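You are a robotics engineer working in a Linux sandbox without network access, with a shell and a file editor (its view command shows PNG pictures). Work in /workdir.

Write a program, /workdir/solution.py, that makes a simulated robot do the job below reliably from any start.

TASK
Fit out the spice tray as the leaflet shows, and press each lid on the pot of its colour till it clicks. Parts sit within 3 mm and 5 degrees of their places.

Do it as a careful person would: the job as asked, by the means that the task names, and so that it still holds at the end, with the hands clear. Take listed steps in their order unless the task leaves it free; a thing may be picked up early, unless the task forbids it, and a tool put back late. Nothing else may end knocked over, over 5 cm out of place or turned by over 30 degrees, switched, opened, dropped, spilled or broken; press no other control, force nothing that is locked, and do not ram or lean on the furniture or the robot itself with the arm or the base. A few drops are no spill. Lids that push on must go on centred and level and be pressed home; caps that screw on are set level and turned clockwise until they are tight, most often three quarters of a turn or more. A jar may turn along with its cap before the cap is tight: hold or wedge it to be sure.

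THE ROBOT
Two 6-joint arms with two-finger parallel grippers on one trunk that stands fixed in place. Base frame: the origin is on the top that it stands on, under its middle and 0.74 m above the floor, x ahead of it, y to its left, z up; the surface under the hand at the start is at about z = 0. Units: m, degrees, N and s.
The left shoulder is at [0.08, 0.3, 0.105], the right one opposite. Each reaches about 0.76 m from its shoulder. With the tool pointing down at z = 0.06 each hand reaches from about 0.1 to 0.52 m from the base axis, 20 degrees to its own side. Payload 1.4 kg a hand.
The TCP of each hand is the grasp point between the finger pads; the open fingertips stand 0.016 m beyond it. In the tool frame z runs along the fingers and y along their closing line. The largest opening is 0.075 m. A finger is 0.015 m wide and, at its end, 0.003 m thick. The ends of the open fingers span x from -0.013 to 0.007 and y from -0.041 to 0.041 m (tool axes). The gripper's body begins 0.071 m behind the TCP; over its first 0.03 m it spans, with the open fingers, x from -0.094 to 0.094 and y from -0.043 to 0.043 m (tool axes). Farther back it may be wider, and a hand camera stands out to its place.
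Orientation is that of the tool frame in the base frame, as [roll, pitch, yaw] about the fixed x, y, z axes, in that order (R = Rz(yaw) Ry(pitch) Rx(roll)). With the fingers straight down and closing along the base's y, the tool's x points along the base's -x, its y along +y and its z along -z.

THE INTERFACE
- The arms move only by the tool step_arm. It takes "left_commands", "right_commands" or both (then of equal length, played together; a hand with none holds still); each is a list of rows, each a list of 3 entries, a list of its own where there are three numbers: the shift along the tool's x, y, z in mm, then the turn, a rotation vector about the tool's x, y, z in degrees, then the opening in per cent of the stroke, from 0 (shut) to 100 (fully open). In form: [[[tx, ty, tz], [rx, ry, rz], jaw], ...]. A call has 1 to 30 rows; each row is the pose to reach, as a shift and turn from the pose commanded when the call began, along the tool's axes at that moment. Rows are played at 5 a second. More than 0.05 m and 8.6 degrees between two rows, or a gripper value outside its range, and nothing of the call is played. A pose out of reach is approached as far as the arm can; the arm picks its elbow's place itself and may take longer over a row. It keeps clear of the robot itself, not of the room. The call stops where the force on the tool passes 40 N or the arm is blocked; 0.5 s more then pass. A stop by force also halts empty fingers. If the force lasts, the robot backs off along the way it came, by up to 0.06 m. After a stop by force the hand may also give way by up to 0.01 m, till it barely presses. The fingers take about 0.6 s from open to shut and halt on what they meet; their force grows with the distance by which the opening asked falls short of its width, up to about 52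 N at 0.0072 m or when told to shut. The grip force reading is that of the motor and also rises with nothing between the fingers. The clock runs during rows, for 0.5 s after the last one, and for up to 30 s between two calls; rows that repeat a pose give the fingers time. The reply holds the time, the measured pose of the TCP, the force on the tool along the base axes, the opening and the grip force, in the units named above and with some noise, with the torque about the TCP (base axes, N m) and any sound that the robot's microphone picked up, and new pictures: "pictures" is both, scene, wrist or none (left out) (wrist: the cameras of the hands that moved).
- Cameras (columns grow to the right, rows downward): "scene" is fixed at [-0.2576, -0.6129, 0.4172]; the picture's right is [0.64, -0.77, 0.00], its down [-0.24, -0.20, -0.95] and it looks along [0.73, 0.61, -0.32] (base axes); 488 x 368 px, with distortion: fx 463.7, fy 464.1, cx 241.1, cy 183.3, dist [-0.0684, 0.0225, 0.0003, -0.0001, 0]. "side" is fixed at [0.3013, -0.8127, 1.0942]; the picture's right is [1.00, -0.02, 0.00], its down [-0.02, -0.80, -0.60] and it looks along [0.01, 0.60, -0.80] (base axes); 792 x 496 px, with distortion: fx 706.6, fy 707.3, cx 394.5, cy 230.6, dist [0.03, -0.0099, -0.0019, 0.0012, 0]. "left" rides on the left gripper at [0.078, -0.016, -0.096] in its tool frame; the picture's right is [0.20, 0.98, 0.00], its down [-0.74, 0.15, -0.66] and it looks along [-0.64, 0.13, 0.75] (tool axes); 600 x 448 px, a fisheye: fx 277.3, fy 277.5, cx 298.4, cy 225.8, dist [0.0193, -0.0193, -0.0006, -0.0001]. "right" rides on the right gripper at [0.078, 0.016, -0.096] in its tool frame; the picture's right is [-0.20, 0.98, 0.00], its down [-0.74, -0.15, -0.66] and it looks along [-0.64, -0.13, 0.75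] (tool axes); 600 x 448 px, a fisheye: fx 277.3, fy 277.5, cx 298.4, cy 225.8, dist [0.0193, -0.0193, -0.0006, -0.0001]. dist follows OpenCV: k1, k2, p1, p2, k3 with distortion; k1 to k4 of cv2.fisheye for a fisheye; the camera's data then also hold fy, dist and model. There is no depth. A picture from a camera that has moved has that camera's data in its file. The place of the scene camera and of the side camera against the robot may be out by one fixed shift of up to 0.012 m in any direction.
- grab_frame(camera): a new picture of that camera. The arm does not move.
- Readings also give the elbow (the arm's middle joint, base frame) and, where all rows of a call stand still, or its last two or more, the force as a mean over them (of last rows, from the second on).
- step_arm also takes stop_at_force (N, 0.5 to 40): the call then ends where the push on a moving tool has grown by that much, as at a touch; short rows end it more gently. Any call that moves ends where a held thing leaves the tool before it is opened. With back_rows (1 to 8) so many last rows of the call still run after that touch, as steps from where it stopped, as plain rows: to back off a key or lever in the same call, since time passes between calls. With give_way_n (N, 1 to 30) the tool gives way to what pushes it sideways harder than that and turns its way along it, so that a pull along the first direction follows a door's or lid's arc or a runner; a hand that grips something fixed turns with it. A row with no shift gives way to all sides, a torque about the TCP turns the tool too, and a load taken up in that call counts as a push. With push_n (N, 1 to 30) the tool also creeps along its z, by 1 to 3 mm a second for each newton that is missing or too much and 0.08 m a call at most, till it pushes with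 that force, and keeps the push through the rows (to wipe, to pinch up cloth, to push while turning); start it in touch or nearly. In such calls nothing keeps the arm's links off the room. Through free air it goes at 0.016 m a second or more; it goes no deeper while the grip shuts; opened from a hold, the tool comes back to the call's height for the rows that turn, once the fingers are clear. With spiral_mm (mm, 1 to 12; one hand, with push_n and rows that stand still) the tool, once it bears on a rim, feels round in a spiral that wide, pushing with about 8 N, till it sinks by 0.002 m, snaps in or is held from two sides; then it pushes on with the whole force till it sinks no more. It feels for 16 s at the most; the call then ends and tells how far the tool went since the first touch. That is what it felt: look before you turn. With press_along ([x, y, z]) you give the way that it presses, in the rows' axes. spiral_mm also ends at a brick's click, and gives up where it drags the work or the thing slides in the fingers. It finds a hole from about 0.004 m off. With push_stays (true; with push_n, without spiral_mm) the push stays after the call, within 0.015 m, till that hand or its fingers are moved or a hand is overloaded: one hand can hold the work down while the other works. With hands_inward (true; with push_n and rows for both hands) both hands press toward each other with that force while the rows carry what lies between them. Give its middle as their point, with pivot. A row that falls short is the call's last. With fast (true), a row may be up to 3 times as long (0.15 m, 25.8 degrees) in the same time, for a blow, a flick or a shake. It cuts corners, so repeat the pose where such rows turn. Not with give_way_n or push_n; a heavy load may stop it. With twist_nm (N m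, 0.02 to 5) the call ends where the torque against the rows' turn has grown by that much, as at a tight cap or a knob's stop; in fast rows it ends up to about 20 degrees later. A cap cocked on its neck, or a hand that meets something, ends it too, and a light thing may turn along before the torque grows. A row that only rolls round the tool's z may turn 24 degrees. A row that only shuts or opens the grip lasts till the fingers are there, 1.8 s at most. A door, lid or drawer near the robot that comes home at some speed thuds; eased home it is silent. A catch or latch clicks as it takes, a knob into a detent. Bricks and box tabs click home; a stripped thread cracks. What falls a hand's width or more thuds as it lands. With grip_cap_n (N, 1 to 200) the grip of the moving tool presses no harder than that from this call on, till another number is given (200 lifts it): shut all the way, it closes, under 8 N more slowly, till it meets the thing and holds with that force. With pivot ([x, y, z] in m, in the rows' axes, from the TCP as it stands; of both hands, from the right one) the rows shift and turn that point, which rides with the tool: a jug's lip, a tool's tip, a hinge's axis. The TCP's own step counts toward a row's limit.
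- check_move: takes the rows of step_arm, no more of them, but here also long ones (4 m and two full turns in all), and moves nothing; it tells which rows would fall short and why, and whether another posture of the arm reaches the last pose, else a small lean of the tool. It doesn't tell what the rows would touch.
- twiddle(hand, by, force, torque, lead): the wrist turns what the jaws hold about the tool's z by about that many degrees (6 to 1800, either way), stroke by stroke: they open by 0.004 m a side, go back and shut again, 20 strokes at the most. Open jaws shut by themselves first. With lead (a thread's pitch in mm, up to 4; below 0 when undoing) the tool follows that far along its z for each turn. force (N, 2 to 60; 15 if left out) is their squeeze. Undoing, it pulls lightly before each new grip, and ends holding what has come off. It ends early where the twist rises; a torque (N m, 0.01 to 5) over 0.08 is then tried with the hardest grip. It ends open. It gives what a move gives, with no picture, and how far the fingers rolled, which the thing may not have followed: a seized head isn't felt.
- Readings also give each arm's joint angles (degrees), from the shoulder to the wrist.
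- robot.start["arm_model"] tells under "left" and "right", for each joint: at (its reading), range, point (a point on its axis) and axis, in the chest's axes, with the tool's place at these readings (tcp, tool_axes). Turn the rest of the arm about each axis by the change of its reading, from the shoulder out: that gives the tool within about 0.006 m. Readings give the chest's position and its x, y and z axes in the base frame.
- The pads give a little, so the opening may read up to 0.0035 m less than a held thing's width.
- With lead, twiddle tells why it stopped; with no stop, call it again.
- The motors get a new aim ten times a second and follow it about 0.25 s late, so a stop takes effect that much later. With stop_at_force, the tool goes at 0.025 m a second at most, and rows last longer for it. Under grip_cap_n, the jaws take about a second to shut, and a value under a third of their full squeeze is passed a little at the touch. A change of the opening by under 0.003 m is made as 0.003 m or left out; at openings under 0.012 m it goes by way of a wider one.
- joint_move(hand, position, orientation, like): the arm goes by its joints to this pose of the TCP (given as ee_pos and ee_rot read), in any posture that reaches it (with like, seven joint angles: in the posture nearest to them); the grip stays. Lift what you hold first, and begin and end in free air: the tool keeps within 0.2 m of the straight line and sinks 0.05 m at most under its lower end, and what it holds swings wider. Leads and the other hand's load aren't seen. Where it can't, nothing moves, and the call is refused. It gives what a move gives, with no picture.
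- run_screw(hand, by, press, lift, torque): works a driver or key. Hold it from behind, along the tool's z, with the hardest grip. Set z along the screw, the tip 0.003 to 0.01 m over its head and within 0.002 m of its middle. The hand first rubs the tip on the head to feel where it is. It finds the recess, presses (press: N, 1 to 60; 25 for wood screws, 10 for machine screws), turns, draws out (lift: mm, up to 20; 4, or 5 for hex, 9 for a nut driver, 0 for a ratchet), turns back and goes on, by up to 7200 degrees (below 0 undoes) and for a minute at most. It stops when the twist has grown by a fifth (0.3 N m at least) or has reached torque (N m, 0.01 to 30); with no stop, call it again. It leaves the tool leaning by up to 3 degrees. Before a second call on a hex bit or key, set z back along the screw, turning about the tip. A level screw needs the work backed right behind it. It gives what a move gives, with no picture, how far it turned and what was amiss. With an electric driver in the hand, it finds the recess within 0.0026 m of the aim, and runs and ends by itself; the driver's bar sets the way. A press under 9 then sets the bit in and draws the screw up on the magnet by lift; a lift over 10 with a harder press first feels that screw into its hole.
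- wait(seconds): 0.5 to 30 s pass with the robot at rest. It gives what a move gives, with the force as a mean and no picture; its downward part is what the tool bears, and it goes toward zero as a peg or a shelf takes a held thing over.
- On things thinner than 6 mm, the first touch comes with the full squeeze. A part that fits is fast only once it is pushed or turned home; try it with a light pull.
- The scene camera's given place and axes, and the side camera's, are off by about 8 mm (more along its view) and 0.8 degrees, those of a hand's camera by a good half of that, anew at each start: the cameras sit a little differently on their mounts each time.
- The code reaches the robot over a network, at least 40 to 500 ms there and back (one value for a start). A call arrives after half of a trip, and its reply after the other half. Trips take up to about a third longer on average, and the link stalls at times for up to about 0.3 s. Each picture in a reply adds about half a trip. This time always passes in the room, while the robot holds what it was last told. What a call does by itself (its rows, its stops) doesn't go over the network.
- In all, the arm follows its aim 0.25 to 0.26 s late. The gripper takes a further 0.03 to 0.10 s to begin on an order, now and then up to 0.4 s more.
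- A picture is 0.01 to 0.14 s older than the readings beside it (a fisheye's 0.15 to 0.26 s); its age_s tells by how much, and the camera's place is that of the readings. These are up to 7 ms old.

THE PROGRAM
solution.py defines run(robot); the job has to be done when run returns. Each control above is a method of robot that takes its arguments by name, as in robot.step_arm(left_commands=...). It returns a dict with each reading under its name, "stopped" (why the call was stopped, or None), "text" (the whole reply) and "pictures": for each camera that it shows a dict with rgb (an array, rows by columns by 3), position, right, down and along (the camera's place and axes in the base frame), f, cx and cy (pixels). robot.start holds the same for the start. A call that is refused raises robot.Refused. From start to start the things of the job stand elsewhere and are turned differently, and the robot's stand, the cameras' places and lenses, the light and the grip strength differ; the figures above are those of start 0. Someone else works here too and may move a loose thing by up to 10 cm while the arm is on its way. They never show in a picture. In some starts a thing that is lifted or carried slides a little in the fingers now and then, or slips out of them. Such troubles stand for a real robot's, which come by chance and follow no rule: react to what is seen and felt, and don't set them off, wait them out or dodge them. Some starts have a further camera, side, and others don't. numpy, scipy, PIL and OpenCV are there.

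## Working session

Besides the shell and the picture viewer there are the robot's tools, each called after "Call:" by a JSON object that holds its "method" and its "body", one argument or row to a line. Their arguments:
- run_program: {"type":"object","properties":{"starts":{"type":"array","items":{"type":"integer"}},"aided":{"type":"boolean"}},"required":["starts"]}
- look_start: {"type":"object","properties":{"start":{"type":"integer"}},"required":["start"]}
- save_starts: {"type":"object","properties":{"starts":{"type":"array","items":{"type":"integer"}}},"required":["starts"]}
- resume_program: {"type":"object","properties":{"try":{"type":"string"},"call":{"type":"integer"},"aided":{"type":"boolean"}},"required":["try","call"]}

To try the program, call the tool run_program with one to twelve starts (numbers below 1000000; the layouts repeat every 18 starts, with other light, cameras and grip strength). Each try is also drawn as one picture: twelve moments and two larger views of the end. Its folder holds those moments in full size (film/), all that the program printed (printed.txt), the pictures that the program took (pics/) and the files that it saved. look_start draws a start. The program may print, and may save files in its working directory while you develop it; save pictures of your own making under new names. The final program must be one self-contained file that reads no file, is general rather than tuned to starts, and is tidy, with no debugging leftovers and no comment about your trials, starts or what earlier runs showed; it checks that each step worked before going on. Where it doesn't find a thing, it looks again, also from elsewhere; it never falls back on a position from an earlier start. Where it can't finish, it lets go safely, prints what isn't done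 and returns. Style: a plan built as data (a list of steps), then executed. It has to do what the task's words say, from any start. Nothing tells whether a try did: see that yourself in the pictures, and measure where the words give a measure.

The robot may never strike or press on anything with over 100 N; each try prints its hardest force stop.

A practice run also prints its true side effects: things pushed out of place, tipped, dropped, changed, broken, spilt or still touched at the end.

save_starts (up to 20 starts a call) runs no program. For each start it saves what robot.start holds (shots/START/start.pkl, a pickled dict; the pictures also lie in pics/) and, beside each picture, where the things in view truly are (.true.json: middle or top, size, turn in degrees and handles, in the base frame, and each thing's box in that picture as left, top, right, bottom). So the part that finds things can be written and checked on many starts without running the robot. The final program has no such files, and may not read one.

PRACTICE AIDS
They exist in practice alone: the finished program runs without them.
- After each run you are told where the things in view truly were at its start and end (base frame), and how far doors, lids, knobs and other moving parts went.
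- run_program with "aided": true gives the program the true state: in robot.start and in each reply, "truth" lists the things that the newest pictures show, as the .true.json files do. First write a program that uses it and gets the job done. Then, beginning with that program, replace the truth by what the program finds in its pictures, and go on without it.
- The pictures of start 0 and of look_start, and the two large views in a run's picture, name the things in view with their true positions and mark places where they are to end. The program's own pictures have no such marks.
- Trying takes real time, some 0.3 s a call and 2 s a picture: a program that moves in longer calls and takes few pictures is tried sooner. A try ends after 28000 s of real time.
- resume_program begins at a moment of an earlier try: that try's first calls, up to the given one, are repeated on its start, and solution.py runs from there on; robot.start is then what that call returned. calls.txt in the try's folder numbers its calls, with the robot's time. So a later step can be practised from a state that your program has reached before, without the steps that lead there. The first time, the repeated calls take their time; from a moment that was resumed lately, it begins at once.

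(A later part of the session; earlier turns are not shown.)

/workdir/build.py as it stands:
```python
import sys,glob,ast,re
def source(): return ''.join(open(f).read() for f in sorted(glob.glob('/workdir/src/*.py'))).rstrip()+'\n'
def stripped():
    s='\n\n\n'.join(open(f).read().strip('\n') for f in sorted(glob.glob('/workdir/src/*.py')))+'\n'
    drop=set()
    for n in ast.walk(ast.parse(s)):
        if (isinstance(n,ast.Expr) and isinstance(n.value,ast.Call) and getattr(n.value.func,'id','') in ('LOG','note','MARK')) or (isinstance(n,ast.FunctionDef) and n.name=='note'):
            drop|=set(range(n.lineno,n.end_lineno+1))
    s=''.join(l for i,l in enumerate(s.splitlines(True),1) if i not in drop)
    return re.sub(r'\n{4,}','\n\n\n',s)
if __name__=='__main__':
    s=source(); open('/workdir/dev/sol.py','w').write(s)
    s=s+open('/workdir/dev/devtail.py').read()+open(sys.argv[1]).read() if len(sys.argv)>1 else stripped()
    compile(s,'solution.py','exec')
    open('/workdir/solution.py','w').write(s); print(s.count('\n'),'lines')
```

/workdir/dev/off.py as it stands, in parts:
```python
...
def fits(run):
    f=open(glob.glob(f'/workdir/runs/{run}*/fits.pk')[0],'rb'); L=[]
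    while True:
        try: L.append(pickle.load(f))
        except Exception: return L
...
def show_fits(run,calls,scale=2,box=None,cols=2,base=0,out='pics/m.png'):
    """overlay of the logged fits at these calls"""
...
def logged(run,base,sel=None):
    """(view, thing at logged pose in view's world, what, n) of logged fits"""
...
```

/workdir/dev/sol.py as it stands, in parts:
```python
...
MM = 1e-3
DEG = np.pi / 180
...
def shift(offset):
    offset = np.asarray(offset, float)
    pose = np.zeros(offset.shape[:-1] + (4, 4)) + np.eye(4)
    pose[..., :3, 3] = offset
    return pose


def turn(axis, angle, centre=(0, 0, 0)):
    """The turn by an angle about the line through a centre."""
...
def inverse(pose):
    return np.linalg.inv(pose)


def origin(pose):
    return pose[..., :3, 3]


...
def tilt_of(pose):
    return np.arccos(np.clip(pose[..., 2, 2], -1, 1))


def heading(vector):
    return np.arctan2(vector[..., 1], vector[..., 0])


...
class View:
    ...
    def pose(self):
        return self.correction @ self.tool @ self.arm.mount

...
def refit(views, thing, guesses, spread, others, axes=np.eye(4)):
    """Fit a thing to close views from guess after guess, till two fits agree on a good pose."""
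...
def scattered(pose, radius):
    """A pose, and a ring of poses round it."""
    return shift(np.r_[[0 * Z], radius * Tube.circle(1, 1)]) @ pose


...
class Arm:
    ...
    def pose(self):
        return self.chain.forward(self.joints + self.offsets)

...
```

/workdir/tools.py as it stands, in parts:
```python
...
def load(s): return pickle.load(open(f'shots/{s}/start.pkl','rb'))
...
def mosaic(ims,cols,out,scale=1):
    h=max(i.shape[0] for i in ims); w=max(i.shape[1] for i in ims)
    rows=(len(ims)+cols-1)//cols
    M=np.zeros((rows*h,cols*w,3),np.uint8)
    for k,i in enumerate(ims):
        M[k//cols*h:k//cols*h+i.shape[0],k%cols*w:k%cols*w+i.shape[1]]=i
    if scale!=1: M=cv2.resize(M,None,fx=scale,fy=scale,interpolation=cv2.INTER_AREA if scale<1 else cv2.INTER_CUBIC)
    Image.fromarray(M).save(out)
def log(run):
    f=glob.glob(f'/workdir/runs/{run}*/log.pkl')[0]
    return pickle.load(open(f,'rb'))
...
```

```bash
cd /workdir; cat > dev/t_129.py <<'E'
from off import *
run='045_start129'
f=open(f'/workdir/runs/{run}/log.pk','rb'); L=[pickle.load(f) for _ in range(42)]
for i in range(17,32):
    n,kw,r=L[i]
    c=kw.get('left_commands')
    if n!='step_arm' or not c: print(i,n); continue
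    print(i,n,len(c), np.round(c[-1][0],1),np.round(c[-1][1],1),round(c[-1][2]),'pos',np.array(r['left_ee_pos'])*1000,r['left_ee_rot'],'F',r['left_contact_force'],'w',r['left_gripper_width'],r['stopped'],'t',r['clock'])
    for t in r.get('truth') or []:
        if 'divider' in t['name'] or 'green pot lid' in t['name']: print('      ',{k:v for k,v in t.items() if k!='box'})
    if i in (26,27): print(r['text'])
import off
off.plog=lambda run:L
show_fits(run,[22,23,26,27,30],1,None,2)
E
cd dev; python t_129.py
```

```text
17 step_arm 17 [ 241.7  -95.3 -107.6] [ -17.     5.6 -113.1] 0 pos [257.  385.2 197.3] [-179.4, 18.5, -155.8] F [0.8, 0.3, -0.2] w 0.0 None t 58.5
       {'name': 'long divider', 'centre': [0.446, 0.305, 0.032], 'size': [0.171, 0.004, 0.028], 'yaw': -90.0, 'tilt': 0, 'foot_top_z': [0.018, 0.046]}
       {'name': 'short divider', 'centre': [0.403, 0.305, 0.032], 'size': [0.115, 0.004, 0.028], 'yaw': -90.0, 'tilt': 0, 'foot_top_z': [0.018, 0.046]}
       {'name': 'short divider', 'centre': [0.489, 0.305, 0.032], 'size': [0.115, 0.004, 0.028], 'yaw': -90.0, 'tilt': 0, 'foot_top_z': [0.018, 0.046]}
       {'name': 'green pot lid', 'centre': [0.325, 0.303, 0.03], 'size': [0.044, 0.044, 0.023], 'yaw': -76.0, 'tilt': 0, 'foot_top_z': [0.018, 0.041]}
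18 step_arm
19 step_arm
20 check_move
21 check_move
22 step_arm 12 [ -88.6 -166.5  153.3] [-17.7   9.4 -64.2] 27 pos [444.9 287.4  81.6] [178.2, 8.4, -89.6] F [-1.2, 0.0, -0.3] w 0.02 None t 101.5
       {'name': 'long divider', 'centre': [0.446, 0.305, 0.032], 'size': [0.171, 0.004, 0.028], 'yaw': -90.0, 'tilt': 0, 'foot_top_z': [0.018, 0.046]}
       {'name': 'short divider', 'centre': [0.403, 0.305, 0.032], 'size': [0.115, 0.004, 0.028], 'yaw': -90.0, 'tilt': 0, 'foot_top_z': [0.018, 0.046]}
       {'name': 'short divider', 'centre': [0.489, 0.305, 0.032], 'size': [0.115, 0.004, 0.028], 'yaw': -90.0, 'tilt': 0, 'foot_top_z': [0.018, 0.046]}
       {'name': 'green pot lid', 'centre': [0.325, 0.303, 0.03], 'size': [0.044, 0.044, 0.023], 'yaw': -76.0, 'tilt': 0, 'foot_top_z': [0.018, 0.041]}
23 step_arm 3 [ 1.2 -2.6 20.4] [-4.1 -0.7  1.4] 27 pos [446.7 289.4  61.3] [173.9, 9.1, -91.0] F [-1.3, 0.3, -0.7] w 0.02 None t 103.3
       {'name': 'long divider', 'centre': [0.446, 0.305, 0.032], 'size': [0.171, 0.004, 0.028], 'yaw': -90.0, 'tilt': 0, 'foot_top_z': [0.018, 0.046]}
       {'name': 'short divider', 'centre': [0.403, 0.305, 0.032], 'size': [0.115, 0.004, 0.028], 'yaw': -90.0, 'tilt': 0, 'foot_top_z': [0.018, 0.046]}
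       {'name': 'short divider', 'centre': [0.489, 0.305, 0.032], 'size': [0.115, 0.004, 0.028], 'yaw': -90.0, 'tilt': 0, 'foot_top_z': [0.018, 0.046]}
       {'name': 'green pot lid', 'centre': [0.325, 0.303, 0.03], 'size': [0.044, 0.044, 0.023], 'yaw': -76.0, 'tilt': 0, 'foot_top_z': [0.018, 0.041]}
24 step_arm 5 [-4.7 -0.5 14.8] [-7.1  0.9  1.1] 27 pos [446.  295.4  48.2] [166.7, 8.3, -92.0] F [-0.8, 0.4, 0.5] w 0.02 None t 105.9
       {'name': 'long divider', 'centre': [0.446, 0.305, 0.032], 'size': [0.171, 0.004, 0.028], 'yaw': -90.0, 'tilt': 0, 'foot_top_z': [0.018, 0.046]}
       {'name': 'short divider', 'centre': [0.403, 0.305, 0.032], 'size': [0.115, 0.004, 0.028], 'yaw': -90.0, 'tilt': 0, 'foot_top_z': [0.018, 0.046]}
       {'name': 'short divider', 'centre': [0.489, 0.305, 0.032], 'size': [0.115, 0.004, 0.028], 'yaw': -90.0, 'tilt': 0, 'foot_top_z': [0.018, 0.046]}
       {'name': 'green pot lid', 'centre': [0.325, 0.303, 0.03], 'size': [0.044, 0.044, 0.023], 'yaw': -76.0, 'tilt': 0, 'foot_top_z': [0.018, 0.041]}
25 step_arm 2 [ 0.  0. -0.] [0. 0. 0.] 0 pos [448.2 295.3  47.6] [167.2, 8.3, -91.7] F [-1.3, 0.6, 2.5] w 0.0033 None t 107.2
       {'name': 'long divider', 'centre': [0.447, 0.305, 0.032], 'size': [0.171, 0.004, 0.028], 'yaw': -90.0, 'tilt': 9, 'foot_top_z': [0.018, 0.046]}
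       {'name': 'short divider', 'centre': [0.403, 0.305, 0.032], 'size': [0.115, 0.004, 0.028], 'yaw': -90.0, 'tilt': 0, 'foot_top_z': [0.018, 0.046]}
       {'name': 'short divider', 'centre': [0.489, 0.305, 0.032], 'size': [0.115, 0.004, 0.028], 'yaw': -90.0, 'tilt': 0, 'foot_top_z': [0.018, 0.046]}
       {'name': 'green pot lid', 'centre': [0.325, 0.303, 0.03], 'size': [0.044, 0.044, 0.023], 'yaw': -76.0, 'tilt': 0, 'foot_top_z': [0.018, 0.041]}
26 step_arm 4 [  0.3   0.8 -35. ] [-0. -0. -0.] 0 pos [451.5 294.7  48.7] [166.5, 8.3, -91.7] F [-0.2, -0.4, -2.8] w 0.0033 None t 108.3
       {'name': 'long divider', 'centre': [0.451, 0.305, 0.033], 'size': [0.171, 0.004, 0.028], 'yaw': -90.0, 'tilt': 9, 'foot_top_z': [0.018, 0.047]}
       {'name': 'short divider', 'centre': [0.406, 0.305, 0.032], 'size': [0.115, 0.004, 0.028], 'yaw': -90.0, 'tilt': 0, 'foot_top_z': [0.018, 0.046]}
       {'name': 'short divider', 'centre': [0.492, 0.305, 0.032], 'size': [0.115, 0.004, 0.028], 'yaw': -90.0, 'tilt': 0, 'foot_top_z': [0.018, 0.046]}
       {'name': 'green pot lid', 'centre': [0.328, 0.303, 0.03], 'size': [0.044, 0.044, 0.023], 'yaw': -76.0, 'tilt': 0, 'foot_top_z': [0.018, 0.041]}
clock: 108.3
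left_ee_pos: [0.4515, 0.2947, 0.0487]
left_ee_rot: [166.5, 8.3, -91.7]
left_contact_force: [-0.2, -0.4, -2.8]
left_ft_torque: [0.1, -0.46, -0.05]
left_gripper_width: 0.0033
left_grip_force: 57.1
left_joint angles: [-1.9, 41.8, 0.0, 65.2, 86.0, 98.9, 88.5]
left_elbow: [0.2558, 0.3062, 0.302]
left hand out of reach, approached as far as the arm can: row 2 (row 2: joint 4 at its end (1 is at the shoulder); short by 0.02 m and 0.0 degrees)
right_ee_pos: [0.2529, -0.3875, 0.1949]
right_ee_rot: [180.0, 17.7, 153.7]
right_contact_force: [0.2, -0.4, 0.7]
right_ft_torque: [-0.02, -0.04, 0.0]
right_gripper_width: 0.0
right_grip_force: 41.7
right_joint angles: [-24.4, -17.3, 0.0, 102.6, 77.1, 90.6, 1.9]
right_elbow: [0.0071, -0.2759, 0.3569]
left joints allow a turn about the tool's z of: [0.0, -20.0]
chest position: [0.0001, 0.0, 0.1048]
chest axes: [[1.0, 0.0, 0.0], [0.0, 1.0, 0.0], [0.0, 0.0, 1.0]]
27 step_arm 17 [205.2  60.8 -43.7] [ 23.2 -10.8  80.6] 0 pos [382.3  78.7  93.7] [-178.3, 8.0, -172.5] F [-2.9, 1.2, 0.9] w 0.0031 None t 113.0
       {'name': 'long divider', 'centre': [0.39, 0.075, 0.079], 'size': [0.171, 0.004, 0.028], 'yaw': -172.0, 'tilt': 2, 'foot_top_z': [0.064, 0.093]}
       {'name': 'short divider', 'centre': [0.382, 0.118, 0.072], 'size': [0.115, 0.004, 0.028], 'yaw': -172.0, 'tilt': 10, 'foot_top_z': [0.058, 0.086]}
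       {'name': 'short divider', 'centre': [0.394, 0.033, 0.083], 'size': [0.115, 0.004, 0.028], 'yaw': -172.0, 'tilt': 10, 'foot_top_z': [0.069, 0.097]}
       {'name': 'green pot lid', 'centre': [0.37, 0.193, 0.059], 'size': [0.044, 0.044, 0.023], 'yaw': -158.0, 'tilt': 7, 'foot_top_z': [0.044, 0.074]}
clock: 113.0
left_ee_pos: [0.3823, 0.0787, 0.0937]
left_ee_rot: [-178.3, 8.0, -172.5]
left_contact_force: [-2.9, 1.2, 0.9]
left_mean force: [-2.15, -0.52, 0.39]
left_ft_torque: [-0.05, 0.04, 0.16]
left_gripper_width: 0.0031
left_grip_force: 56.7
left_joint angles: [32.0, 27.5, 0.0, 76.6, 68.6, 93.8, 39.2]
left_elbow: [0.1799, 0.2251, 0.3391]
right_ee_pos: [0.2528, -0.3874, 0.1948]
right_ee_rot: [180.0, 17.7, 153.7]
right_contact_force: [0.3, 0.0, -0.1]
right_mean force: [0.45, -0.29, 0.25]
right_ft_torque: [0.01, 0.02, -0.03]
right_gripper_width: 0.0
right_grip_force: 42.0
right_joint angles: [-24.4, -17.3, 0.0, 102.6, 77.1, 90.6, 1.9]
right_elbow: [0.0071, -0.2759, 0.3569]
left joints allow a turn about the tool's z of: [160.0, -80.0]
chest position: [0.0001, 0.0, 0.1048]
chest axes: [[1.0, 0.0, 0.0], [0.0, 1.0, 0.0], [0.0, 0.0, 1.0]]
28 step_arm 3 [ 11.5  -4.4 -20.7] [ 2.1  1.3 -0.9] 0 pos [380.3  78.5  96.9] [-178.4, 8.1, -172.6] F [1.0, 1.6, -3.6] w 0.0031 None t 118.1
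       {'name': 'long divider', 'centre': [0.39, 0.076, 0.081], 'size': [0.171, 0.004, 0.028], 'yaw': -173.0, 'tilt': 2, 'foot_top_z': [0.067, 0.096]}
       {'name': 'short divider', 'centre': [0.382, 0.119, 0.073], 'size': [0.115, 0.004, 0.028], 'yaw': -173.0, 'tilt': 12, 'foot_top_z': [0.059, 0.087]}
       {'name': 'short divider', 'centre': [0.393, 0.035, 0.088], 'size': [0.115, 0.004, 0.028], 'yaw': -173.0, 'tilt': 13, 'foot_top_z': [0.073, 0.102]}
       {'name': 'green pot lid', 'centre': [0.37, 0.194, 0.057], 'size': [0.044, 0.044, 0.023], 'yaw': -159.0, 'tilt': 10, 'foot_top_z': [0.041, 0.073]}
29 step_arm 2 [-0.  0.  0.] [-0.  0.  0.] 0 pos [380.3  78.5  96.9] [-178.4, 8.1, -172.5] F [1.5, 1.2, -1.9] w 0.0031 None t 119.2
       {'name': 'long divider', 'centre': [0.39, 0.076, 0.081], 'size': [0.171, 0.004, 0.028], 'yaw': -173.0, 'tilt': 3, 'foot_top_z': [0.067, 0.096]}
       {'name': 'short divider', 'centre': [0.382, 0.119, 0.073], 'size': [0.115, 0.004, 0.028], 'yaw': -173.0, 'tilt': 12, 'foot_top_z': [0.059, 0.087]}
       {'name': 'short divider', 'centre': [0.393, 0.035, 0.087], 'size': [0.115, 0.004, 0.028], 'yaw': -173.0, 'tilt': 12, 'foot_top_z': [0.073, 0.102]}
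       {'name': 'green pot lid', 'centre': [0.37, 0.194, 0.057], 'size': [0.044, 0.044, 0.023], 'yaw': -159.0, 'tilt': 10, 'foot_top_z': [0.041, 0.073]}
30 step_arm 4 [ -5.2  -1.2 -34.6] [-0.  0.  0.] 0 pos [380.4  72.6 122.8] [-177.7, 6.4, -172.2] F [0.2, 0.3, -9.5] w 0.0033 None t 120.8
       {'name': 'long divider', 'centre': [0.39, 0.069, 0.106], 'size': [0.171, 0.004, 0.028], 'yaw': -173.0, 'tilt': 6, 'foot_top_z': [0.089, 0.123]}
       {'name': 'short divider', 'centre': [0.381, 0.111, 0.092], 'size': [0.115, 0.004, 0.028], 'yaw': -173.0, 'tilt': 20, 'foot_top_z': [0.076, 0.108]}
       {'name': 'short divider', 'centre': [0.392, 0.029, 0.117], 'size': [0.115, 0.004, 0.028], 'yaw': -173.0, 'tilt': 20, 'foot_top_z': [0.102, 0.133]}
       {'name': 'green pot lid', 'centre': [0.369, 0.183, 0.067], 'size': [0.044, 0.044, 0.023], 'yaw': -159.0, 'tilt': 17, 'foot_top_z': [0.048, 0.086]}
31 step_arm
```

View /workdir/pics/m.png

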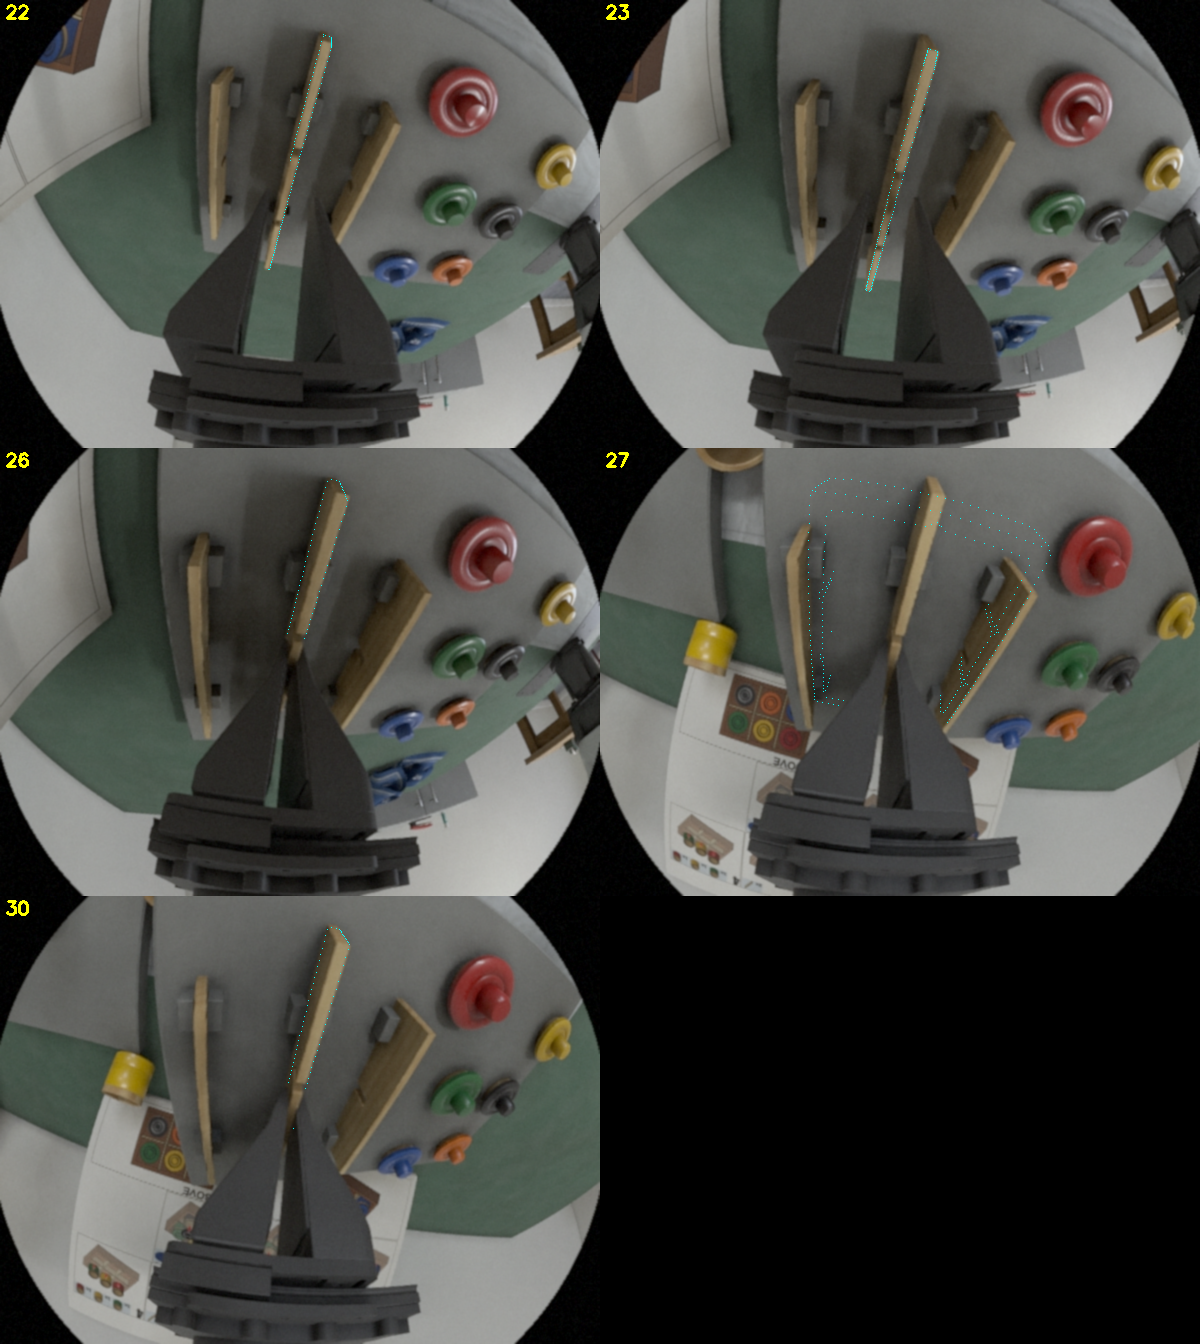

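```bash
cd /workdir; cat > dev/t_129.py <<'E'
from off import *
run='045_start129'
f=open(f'/workdir/runs/{run}/log.pk','rb'); L=[pickle.load(f) for _ in range(196)]
for i in (68,71,84,87,88,99,109,118,122,129,139,149,154,155,156,159,160,163,167):
    n,kw,r=L[i]
    for t in r.get('truth') or []:
        if 'short divider' in t['name']: print(i,t['centre'],t['yaw'],t['tilt'],t['foot_top_z'])
import off
off.plog=lambda run:L
print([i for i in range(150,170) if L[i][2].get('pictures')])
ims=[]
for i in (84,88,139,154,155,156,160,167,):
    p=L[i][2]['pictures']; im=list(p.values())[0]['rgb'][0:300,100:500].copy(); im=(255*(im/255)**.75).astype(np.uint8); cv2.putText(im,str(i),(5,18),0,.6,(255,255,0),2); ims.append(im)
mosaic(ims,3,'pics/m.png')
E
cd dev; python t_129.py; cd ..; cat src/d_search.py | sed -n 1,150p
```

```text
68 [0.251, 0.414, 0.045] -153.0 6 [0.029, 0.062]
68 [0.285, 0.35, 0.035] -153.0 121 [0.024, 0.047]
71 [0.251, 0.414, 0.045] -153.0 6 [0.029, 0.062]
71 [0.285, 0.35, 0.035] -153.0 121 [0.024, 0.047]
84 [0.251, 0.414, 0.045] -153.0 6 [0.029, 0.062]
84 [0.285, 0.35, 0.035] -153.0 121 [0.024, 0.047]
87 [0.251, 0.414, 0.045] -153.0 6 [0.029, 0.062]
87 [0.285, 0.35, 0.035] -153.0 121 [0.024, 0.047]
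88 [0.251, 0.414, 0.045] -153.0 6 [0.029, 0.062]
88 [0.285, 0.35, 0.035] -153.0 121 [0.024, 0.047]
99 [0.254, 0.412, 0.046] -153.0 8 [0.032, 0.06]
99 [0.287, 0.349, 0.031] -153.0 117 [0.023, 0.039]
109 [0.251, 0.414, 0.045] -153.0 6 [0.029, 0.062]
109 [0.285, 0.35, 0.035] -153.0 120 [0.023, 0.046]
118 [0.251, 0.414, 0.045] -153.0 6 [0.029, 0.062]
118 [0.285, 0.35, 0.035] -153.0 120 [0.024, 0.046]
122 [0.251, 0.413, 0.045] -153.0 6 [0.029, 0.062]
122 [0.286, 0.348, 0.036] -153.0 128 [0.023, 0.049]
129 [0.251, 0.413, 0.045] -153.0 5 [0.029, 0.062]
129 [0.286, 0.348, 0.036] -153.0 128 [0.023, 0.049]
139 [0.251, 0.413, 0.045] -153.0 5 [0.029, 0.062]
139 [0.286, 0.348, 0.036] -153.0 128 [0.023, 0.049]
149 [0.249, 0.416, 0.045] -152.0 7 [0.029, 0.062]
149 [0.283, 0.35, 0.039] -152.0 175 [0.023, 0.056]
154 [0.249, 0.416, 0.045] -152.0 7 [0.029, 0.062]
154 [0.283, 0.35, 0.04] -152.0 175 [0.023, 0.056]
155 [0.249, 0.416, 0.045] -152.0 7 [0.029, 0.062]
155 [0.283, 0.35, 0.04] -152.0 175 [0.023, 0.056]
156 [0.249, 0.416, 0.045] -152.0 7 [0.029, 0.062]
156 [0.283, 0.35, 0.04] -152.0 175 [0.023, 0.056]
159 [0.249, 0.416, 0.045] -152.0 7 [0.029, 0.062]
159 [0.283, 0.35, 0.04] -152.0 175 [0.023, 0.056]
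160 [0.249, 0.416, 0.045] -152.0 7 [0.029, 0.062]
160 [0.283, 0.35, 0.04] -152.0 175 [0.023, 0.056]
163 [0.249, 0.416, 0.045] -152.0 7 [0.029, 0.062]
163 [0.282, 0.35, 0.073] -152.0 174 [0.056, 0.09]
167 [0.249, 0.416, 0.045] -152.0 7 [0.029, 0.062]
167 [0.434, 0.093, 0.068] 97.0 168 [0.043, 0.094]
[151, 153, 154, 155, 156, 159, 160, 163, 164, 166, 167, 169]
# ---------------------------------------------------------------- searching for things

# The ways in which each kind of thing may rest: its tilt in degrees, and the height under it.
RESTS = {
    "tray": [(0, 0)],
    "long divider": [(0, BOARD_TOP), (0, BOARD_TOP), (90, 0), (90, BOARD_TOP)],
    "pot": [(0, 0), (0, BOARD_TOP), (30, 0), (30, 0), (90, 0), (90, 0), (90, BOARD_TOP), (180, 0)],
    "lid": [(0, 0), (0, BOARD_TOP), (25, 0), (45, 0), (60, 0), (60, 0), (135, 0), (135, BOARD_TOP)]}
RESTS["short divider"] = RESTS["long divider"]
# A dropped thing may also lean on something, or rest at these heights in or on the tray.
LEANING = [(55, 0), (55, BOARD_TOP)]
TRAY_LEVELS = (TRAY_FLOOR, 24 * MM, TRAY_TOP, 47 * MM)
SURE = 0.55             # the merit of a pose that needs no second look
PLAUSIBLE = 0.3
GAUDY = ("wood", "hollow", "green", "yellow", "red", "orange", "blue")
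MAP_STEP = 4 * MM
MAP_POINTS = np.stack(np.meshgrid(np.arange(0.08, 0.66, MAP_STEP), np.arange(-0.58, 0.58, MAP_STEP),
                                  [0.0], indexing="ij"), -1)[:, :, 0]


def unexplained(view, others):
    """1 where a view shows neither its arm nor one of the other things, else 0."""
    mask, chain, camera = view.masks[False].copy(), view.arm.chain, inverse(view.pose)
    upper_arm = carry(camera @ chain.link(view.joints, 2), np.linspace(*chain.points[1:3], 12))
    bodies = [centre + 45 * MM * unit(np.cross(centre, Tube.circle(1, 0.4))) for centre in upper_arm]
    bodies += [carry(camera @ other.pose, other.corners) for other in others
               if other.kind not in ("board", "box")]
    for points in bodies:
        view.cover(mask, points[unit(points)[:, 2] > 0.3])
    return mask


def chart(views, masks, material, height, unseen=0.0):
    """A map of the table: how far the views show a material at a height over each spot."""
    total = seen = 0
    for view, mask in zip(views, masks):
        points = carry(inverse(view.pose), MAP_POINTS + height * Z)
        weight = sample(mask, view.project(points)) / norm(points) ** 2
        total += weight * sample(view.likeness[material], view.project(points))
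        seen += weight
    return (total + 3 * unseen) / (seen + 3)


def likely_spots(views, masks, thing):
    """The spots of the table where the views show patches of a thing's colours and size."""
    spots, size, height = [], thing.radius / MAP_STEP, (45 if thing.dropped else 30) * MM
    for material, count in [(thing.colour, 5)] + [("wood", 3)] * (thing.kind == "pot"):
        share = chart(views, masks, material, height)
        contrast = cv2.GaussianBlur(share, (0, 0), size / 3) - cv2.GaussianBlur(share, (0, 0), size)
        for _ in range(count):
            for spot in spots + [view.arm.chain.base + 40 * MM * X for view in views]:
                contrast[norm((MAP_POINTS - spot)[..., :2]) < (45 if spot[2] else 55) * MM] = 0
            if contrast.max() > 0.01:
                spots.append(MAP_POINTS[np.unravel_index(contrast.argmax(), share.shape)] + height * Z)
    return spots


def coverage(views, masks, thing, poses, spot):
    """For each material and pose: how much of it is in view, and how much of that looks right."""
    seen, right = np.zeros((2, len(MATERIALS), len(poses)))
    for view, mask in zip(views, masks):
        local = (inverse(view.pose) @ poses).astype(np.float32)
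        for material, points, normals in thing.skin:
            points = carry(local, points.astype(np.float32))
            facing = -dot(normals.astype(np.float32) @ np.swapaxes(local[:, :3, :3], 1, 2), points)
            pixels = view.project(points)
            area = (np.maximum(facing, 0) / norm(points) ** 3 * sample(mask, pixels)
                    * norm(spot - origin(view.pose)))
            seen[MATERIALS.index(material)] += area.sum(1)
            right[MATERIALS.index(material)] += dot(area, sample(view.likeness[material], pixels))
    return seen, right


def best_rests(views, masks, thing, spot):
    """The poses near a spot that agree best with the views, by a narrowing random search."""
    def poses_of(states):
        x, y, yaw, tilt, level = states.T
        poses = shift(np.c_[x, y, 0 * x]) @ turn(Z, yaw) @ turn(X, tilt) @ shift(-thing.middle)
        return thing.rested(poses, level)

    random = np.random.default_rng(0)
    rests = np.array(RESTS[thing.kind])
    if thing.dropped:
        rests = np.r_[rests, LEANING, np.stack(grid(np.unique(rests[:, 0]), TRAY_LEVELS), -1)]
    rests = rests * [DEG, 1]
    count, reach = 100, 0.3 * thing.radius
    spread = np.array([reach, reach, 0.5, 12 * DEG, 2 * MM]) * np.ones((len(rests), 1, 5))
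    spread[abs(np.sin(2 * rests[:, 0])) < 0.01, :, 3] = 0
    states = np.concatenate([random.normal(spot[:2], reach, (len(rests), count, 2)),
                             random.uniform(-np.pi, np.pi, (len(rests), count, 1)),
                             rests[:, None].repeat(count, 1)], -1)
    for narrowing in (0.6, 0.4, 0.25, 0.15, 0.1, 0.06, 0.04, 0):
        seen, right = coverage(views, masks, thing, poses_of(states.reshape(-1, 5)), spot)
        scores = (right - 0.4 * seen).sum(0).reshape(states.shape[:2])
        scores /= 0.6 * seen.sum(0).max() + 1e-9
        leading = np.argsort(-scores.max(1))[:max(3, round(narrowing * 12))]
        leading = leading[scores.max(1)[leading] >= scores.max() - narrowing / 2 - 0.08]
        best = np.argsort(-scores[leading], 1)[:, :5, None]
        states, spread = np.take_along_axis(states[leading], best, 1), spread[leading]
        states = np.concatenate([states, random.normal(states.repeat(14, 1), narrowing * spread)], 1)
    poses = poses_of(states[:, 0])[scores[leading].max(1) > 0.05]
    if not thing.round:     # only its notches tell which way round a divider lies
        poses = np.r_[poses, poses[tilt_of(poses) > 45 * DEG] @ turn(Y, np.pi, thing.middle)]
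    return poses


def likelihood(thing, pose, others):
    """1 if a thing rests on the table or a board where it was last seen; less for a stranger pose."""
    corners = carry(pose, thing.corners)
    level = corners * [1, 1, 0] + BOARD_TOP / 2 * Z
    outside = np.min([FAR + 0 * level[:, 0]] + [other.distance(carry(inverse(other.pose), level))
                                                for other in others if other.kind == "board"], 0)
    sunk = np.min(corners[:, 2] - BOARD_TOP * (outside < -6 * MM)) < -10 * MM
    borne = thing.dropped and any(norm(other.centre - origin(pose)) < other.radius + thing.radius
                                  for other in others if other.kind == "tray")
    afloat = np.min(corners[:, 2] - BOARD_TOP * (outside < 6 * MM)) > 10 * MM and not borne
    upset = tilt_of(pose) > 120 * DEG and not thing.dropped
    astray = corners[:, 0].min() < 0.1      # among the robot's feet
    moved = 0 if thing.pose is None else norm(origin(pose - thing.pose))
    return (0.65 if sunk or afloat or astray else 1) * (0.75 if upset else 1) / (1 + moved / 0.6)


def merit_of(views, masks, thing, pose, others):
    """How well a pose bears up, from 0 to about 1: by its edges, colours and surroundings."""
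    centre = origin(pose @ shift(thing.middle))
    seen, right = (sums[:, 0] for sums in coverage(views, masks, thing, pose[None], centre))
    paint, least = MATERIALS.index(thing.colour), 0.1 * thing.radius ** 2
    colours = right.sum() / (seen.sum() + 5 * least) * right[paint] / (seen[paint] + 5 * least)
    supports, weights, spills = [], [], []
    for view, mask in zip(views, masks):
        middle = origin(inverse(view.pose) @ shift(centre))
        ring = unit(np.cross(middle, Tube.circle(1, 0.2))) * thing.radius
        weights.append(sample(mask, view.project(middle + 0.6 * ring)).mean() / norm(middle) + 1e-9)
        around = view.project(middle + 1.3 * ring)
        spills.append(np.mean(sample(view.likeness[thing.colour], around) * sample(mask, around)))
        supports.append(fit([view], thing, pose, (2, 2, 2, 1, 1, 1), others, (3, 2))[1])
    edges = np.average(np.array(supports) * (1 - np.array(spills)) ** 2, 0, weights)
    return np.sqrt(colours) * edges * likelihood(thing, pose, others)


def polish(pose, merit, views, masks, thing, others):
    """Try other tilts of a round thing whose pose is in doubt; return the best pose and its merit."""
    random = np.random.default_rng(0)
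    for attempt in range(24 * thing.round):
        if not 0.15 < merit < SURE:
            break
        centre = shift(origin(pose @ shift(thing.middle)))
        step = random.normal(0, [2.5 * MM, 2.5 * MM, MM, 14 * DEG, 14 * DEG, 0])
        trial, _ = fit([views[attempt % len(views)]], thing,
                       centre @ from_step(step) @ inverse(centre) @ pose,
```

View /workdir/pics/m.png

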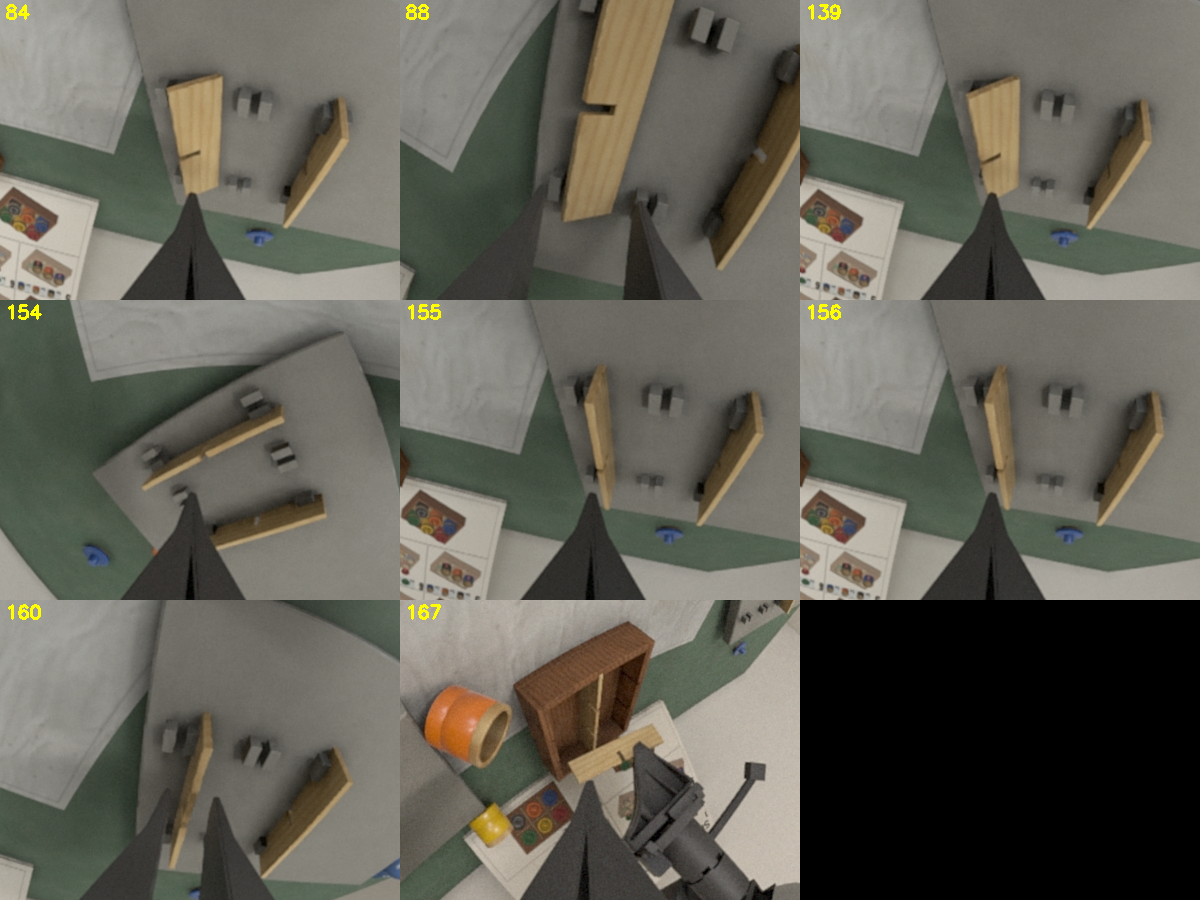

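```bash
cd /workdir; grep -h "confirm .* divider" runs/04[2345]_start*/dev.txt | sed 's/.*tilt \([0-9.]*\) .*/\1/' | awk '$1<40' | sort -n | awk '{a[NR]=$1} END{print NR, a[int(NR*.5)], a[int(NR*.9)], a[int(NR*.97)], a[NR-5],a[NR-4],a[NR-3],a[NR-2],a[NR-1],a[NR]}'; grep "confirm .* divider" runs/04[2345]_start*/dev.txt | awk '{for(i=1;i<=NF;i++) if($i=="tilt" && $(i+1)>3.5 && $(i+1)<40) print}' | cut -c1-170
cat > dev/t_div.py <<'E'
from off import *
import glob
for d in sorted(glob.glob('/workdir/runs/045_start*')):
    run=d.split('/')[-1]; f=open(d+'/log.pk','rb'); L=[]
    for _ in range(150): L.append(pickle.load(f))
    import off; off.plog=lambda r:L
    for v,th,what,n in logged(run,0,lambda f:f[1]=='confirm' and 'divider' in f[2] and f[0]<(60 if '129' in run else 150)):
        F=[f for f in fits(run) if f[0]==n][0]; before=v.pose@inverse(F[4])@F[6]
        top=shift(28*MM*Z)
        lev=shift(origin(before@top))@turn(Z,heading(before[:3,0]))@inverse(top)
        out=[]
        for t in (1,.1):
            p,s=refit([v],th,scattered(lev,4*MM),(5,5,2,t,t,4),[])
            out.append('t%.1f: top %s tilt %.1f sup %.2f'%(t,(origin(inverse(th.pose@top)@p@top)/MM).round(1),tilt_of(p)/DEG,s))
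        print(run,n,th.name[:5],'old tilt %.1f sup %.2f'%(tilt_of(th.pose)/DEG,F[8][0]),*out,sep=' | ')
E
cd dev; python t_div.py
```

```text
198 0.7 1.1 1.4 1.5 1.7 4.4 5.9 8.0 11.6
runs/045_start129/dev.txt:[22 t102] confirm long divider l moved [-1.7  0.2 -1.1  0.3  4.3 -0.6] z 17.8 tilt 4.4 [0.91 0.42]
runs/045_start129/dev.txt:[23 t103] confirm long divider l moved [-2.2  4.5  0.1 -0.9  7.1  0.2] z 18.2 tilt 11.6 [0.83 0.39]
runs/045_start129/dev.txt:[159 t407] confirm short divider l moved [-0.4  0.4 -0.   3.1  2.   0.3] z 27.7 tilt 8.0 [0.81 0.42]
runs/045_start129/dev.txt:[160 t409] confirm short divider l moved [ 1.3 -0.5  0.  -1.8 -2.2 -0.5] z 27.7 tilt 5.9 [0.77 0.3 ]
045_start127 | 27 | long  | old tilt 1.1 sup 0.96 | t1.0: top [0.7 0.1 0.5] tilt 0.9 sup 0.91 | t0.1: top [0.7 0.4 1.8] tilt 0.0 sup 0.91
045_start127 | 28 | long  | old tilt 1.0 sup 0.93 | t1.0: top [ 0.1 -0.   0. ] tilt 0.6 sup 0.90 | t0.1: top [0.7 0.4 1.8] tilt 0.0 sup 0.90
045_start127 | 63 | short | old tilt 0.5 sup 0.99 | t1.0: top [0.6 0.  0.1] tilt 1.1 sup 0.93 | t0.1: top [0.4 0.2 0.8] tilt 0.0 sup 0.77
045_start127 | 64 | short | old tilt 0.5 sup 0.96 | t1.0: top [0.5 0.1 0.1] tilt 1.0 sup 0.90 | t0.1: top [0.4 0.2 0.9] tilt 0.0 sup 0.87
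045_start127 | 107 | short | old tilt 1.0 sup 0.95 | t1.0: top [-0.3 -0.1  0.2] tilt 0.9 sup 0.90 | t0.1: top [-0.3 -0.1  0.6] tilt 0.0 sup 0.79
045_start127 | 108 | short | old tilt 1.1 sup 0.96 | t1.0: top [-0.3 -0.1  0.4] tilt 0.7 sup 0.90 | t0.1: top [-0.6 -0.3  1.2] tilt 0.0 sup 0.90
045_start128 | 22 | long  | old tilt 0.6 sup 0.91 | t1.0: top [-0.1 -0.  -0. ] tilt 0.5 sup 0.90 | t0.1: top [-0.3 -0.2  1.2] tilt 0.0 sup 0.93
045_start128 | 23 | long  | old tilt 0.4 sup 0.92 | t1.0: top [-0.1 -0.   0.2] tilt 0.4 sup 0.91 | t0.1: top [-0.3 -0.2  1.3] tilt 0.0 sup 0.91
045_start128 | 53 | short | old tilt 0.7 sup 0.91 | t1.0: top [-0. -0. -0.] tilt 0.6 sup 0.90 | t0.1: top [0.3 0.2 0.8] tilt 0.0 sup 0.95
045_start128 | 54 | short | old tilt 0.7 sup 0.91 | t1.0: top [0.1 0.1 0.3] tilt 0.6 sup 0.91 | t0.1: top [0.6 0.3 1.3] tilt 0.0 sup 0.90
045_start128 | 88 | short | old tilt 0.7 sup 0.95 | t1.0: top [0.1 0.  0.1] tilt 0.7 sup 0.96 | t0.1: top [-0.   0.2  0.8] tilt 0.0 sup 0.96
045_start128 | 89 | short | old tilt 0.8 sup 0.92 | t1.0: top [0.1 0.1 0.4] tilt 0.5 sup 0.92 | t0.1: top [0.5 0.3 1.6] tilt 0.0 sup 0.96
045_start129 | 22 | long  | old tilt 4.4 sup 0.91 | t1.0: top [-0.1 -0.  -0.6] tilt 4.4 sup 0.90 | t0.1: top [1.2 0.1 0.5] tilt 0.0 sup 0.89
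045_start129 | 23 | long  | old tilt 11.6 sup 0.83 | t1.0: top [ 5.6 -0.1  0.1] tilt 0.6 sup 0.78 | t0.1: top [ 5.3 -0.2 -1.4] tilt 0.0 sup 0.78
045_start130 | 22 | long  | old tilt 1.0 sup 0.94 | t1.0: top [-0.2  0.   0.1] tilt 0.6 sup 0.93 | t0.1: top [0.3 0.4 1.7] tilt 0.0 sup 0.93
045_start130 | 23 | long  | old tilt 0.9 sup 0.93 | t1.0: top [-0.1  0.  -0. ] tilt 0.7 sup 0.93 | t0.1: top [0.4 0.4 2. ] tilt 0.0 sup 0.94
045_start130 | 53 | short | old tilt 0.5 sup 0.90 | t1.0: top [-0.1 -0.  -0.1] tilt 0.5 sup 0.90 | t0.1: top [0.4 0.2 1. ] tilt 0.0 sup 0.92
045_start130 | 54 | short | old tilt 0.7 sup 0.90 | t1.0: top [0.2 0.1 0.4] tilt 0.5 sup 0.91 | t0.1: top [0.9 0.4 1.5] tilt 0.0 sup 0.90
045_start130 | 92 | short | old tilt 0.8 sup 0.90 | t1.0: top [-0. -0. -0.] tilt 0.3 sup 0.90 | t0.1: top [0.1 0.1 0.4] tilt 0.0 sup 0.94
045_start130 | 93 | short | old tilt 0.7 sup 0.91 | t1.0: top [-0.3 -0.1 -0.3] tilt 0.3 sup 0.92 | t0.1: top [-0.2  0.  -0.2] tilt 0.0 sup 0.91
045_start137 | 23 | long  | old tilt 0.7 sup 0.92 | t1.0: top [ 0.1  0.  -0.1] tilt 0.9 sup 0.93 | t0.1: top [0.3 0.3 1.6] tilt 0.0 sup 0.93
045_start137 | 24 | long  | old tilt 0.9 sup 0.94 | t1.0: top [-0.   0.  -0.1] tilt 0.8 sup 0.95 | t0.1: top [0.4 0.3 1.9] tilt 0.1 sup 0.94
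045_start137 | 57 | short | old tilt 1.0 sup 0.96 | t1.0: top [ 0.2  0.1 -0.4] tilt 1.0 sup 0.96 | t0.1: top [-0.1 -0.2  0.3] tilt 0.0 sup 0.95
045_start137 | 58 | short | old tilt 0.6 sup 0.93 | t1.0: top [ 0.2  0.  -0.3] tilt 0.5 sup 0.93 | t0.1: top [-0.2 -0.1  0. ] tilt 0.0 sup 0.95
045_start137 | 108 | short | old tilt 1.2 sup 0.93 | t1.0: top [-0.2 -0.1  0.7] tilt 0.9 sup 0.92 | t0.1: top [-0.7 -0.3  2. ] tilt 0.0 sup 0.90
045_start137 | 109 | short | old tilt 1.3 sup 0.91 | t1.0: top [-0.  -0.   0.2] tilt 0.8 sup 0.89 | t0.1: top [-0.9 -0.3  1.5] tilt 0.0 sup 0.87
045_start139 | 22 | long  | old tilt 0.5 sup 0.89 | t1.0: top [ 0.1  0.  -0.2] tilt 0.6 sup 0.89 | t0.1: top [-0.1 -0.3  1.2] tilt 0.0 sup 0.90
045_start139 | 23 | long  | old tilt 0.5 sup 0.89 | t1.0: top [-0.  -0.   0.2] tilt 0.4 sup 0.89 | t0.1: top [-0.2 -0.3  1.4] tilt 0.0 sup 0.91
045_start139 | 54 | short | old tilt 1.3 sup 0.87 | t1.0: top [-0.3 -0.1 -0.2] tilt 0.4 sup 0.88 | t0.1: top [-0.4  0.   0.2] tilt 0.0 sup 0.86
045_start139 | 55 | short | old tilt 1.2 sup 0.86 | t1.0: top [-0.   0.   0.2] tilt 0.2 sup 0.86 | t0.1: top [0.1 0.1 0.5] tilt 0.0 sup 0.86
045_start139 | 86 | short | old tilt 1.1 sup 0.86 | t1.0: top [ 0.2  0.1 -0.4] tilt 0.6 sup 0.87 | t0.1: top [ 0.  -0.2  0.6] tilt 0.0 sup 0.89
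045_start139 | 87 | short | old tilt 0.9 sup 0.86 | t1.0: top [-0.1 -0.1  0.3] tilt 0.4 sup 0.88 | t0.1: top [-0.3 -0.2  1. ] tilt 0.0 sup 0.86
045_start143 | 25 | long  | old tilt 0.8 sup 0.88 | t1.0: top [-0.  -0.1 -0.4] tilt 0.8 sup 0.87 | t0.1: top [0.2 0.2 0.7] tilt 0.1 sup 0.88
045_start143 | 26 | long  | old tilt 0.9 sup 0.92 | t1.0: top [0.  0.  0.2] tilt 0.7 sup 0.92 | t0.1: top [0.1 0.3 1.5] tilt 0.0 sup 0.94
045_start143 | 65 | short | old tilt 0.4 sup 0.91 | t1.0: top [ 0.7  0.  -0.2] tilt 0.2 sup 0.86 | t0.1: top [ 0.6 -0.   0. ] tilt 0.0 sup 0.86
045_start143 | 66 | short | old tilt 0.4 sup 0.80 | t1.0: top [ 0.4 -0.  -0. ] tilt 0.3 sup 0.76 | t0.1: top [ 0.7  0.1 -0.5] tilt 0.0 sup 0.75
045_start143 | 101 | short | old tilt 0.3 sup 0.86 | t1.0: top [0.  0.  0.2] tilt 0.1 sup 0.86 | t0.1: top [0.  0.  0.1] tilt 0.0 sup 0.86
045_start143 | 102 | short | old tilt 0.5 sup 0.82 | t1.0: top [-1.  -0.  -0.1] tilt 0.4 sup 0.81 | t0.1: top [-1.  -0.1 -0.2] tilt 0.0 sup 0.80
045_start161 | 25 | long  | old tilt 0.6 sup 0.91 | t1.0: top [ 0.3  0.  -0.1] tilt 0.7 sup 0.88 | t0.1: top [-0.2 -0.3  1.3] tilt 0.0 sup 0.91
045_start161 | 26 | long  | old tilt 0.5 sup 0.96 | t1.0: top [ 0.   0.  -0.1] tilt 0.3 sup 0.89 | t0.1: top [-0.1 -0.2  0.8] tilt 0.0 sup 0.89
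045_start161 | 59 | short | old tilt 0.4 sup 0.86 | t1.0: top [0.2 0.1 0.3] tilt 0.3 sup 0.86 | t0.1: top [-0.1 -0.1 -0.2] tilt 0.0 sup 0.84
045_start161 | 60 | short | old tilt 0.6 sup 0.76 | t1.0: top [-0.2 -0.  -0.1] tilt 0.4 sup 0.73 | t0.1: top [-0.5 -0.2 -0.9] tilt 0.0 sup 0.74
045_start161 | 95 | short | old tilt 0.7 sup 0.84 | t1.0: top [0.1 0.  0.2] tilt 0.1 sup 0.86 | t0.1: top [0.2 0.1 0.3] tilt 0.0 sup 0.88
045_start161 | 96 | short | old tilt 0.8 sup 0.75 | t1.0: top [0.1 0.  0.1] tilt 0.4 sup 0.76 | t0.1: top [-0.1 -0.1 -0.4] tilt 0.0 sup 0.73
```

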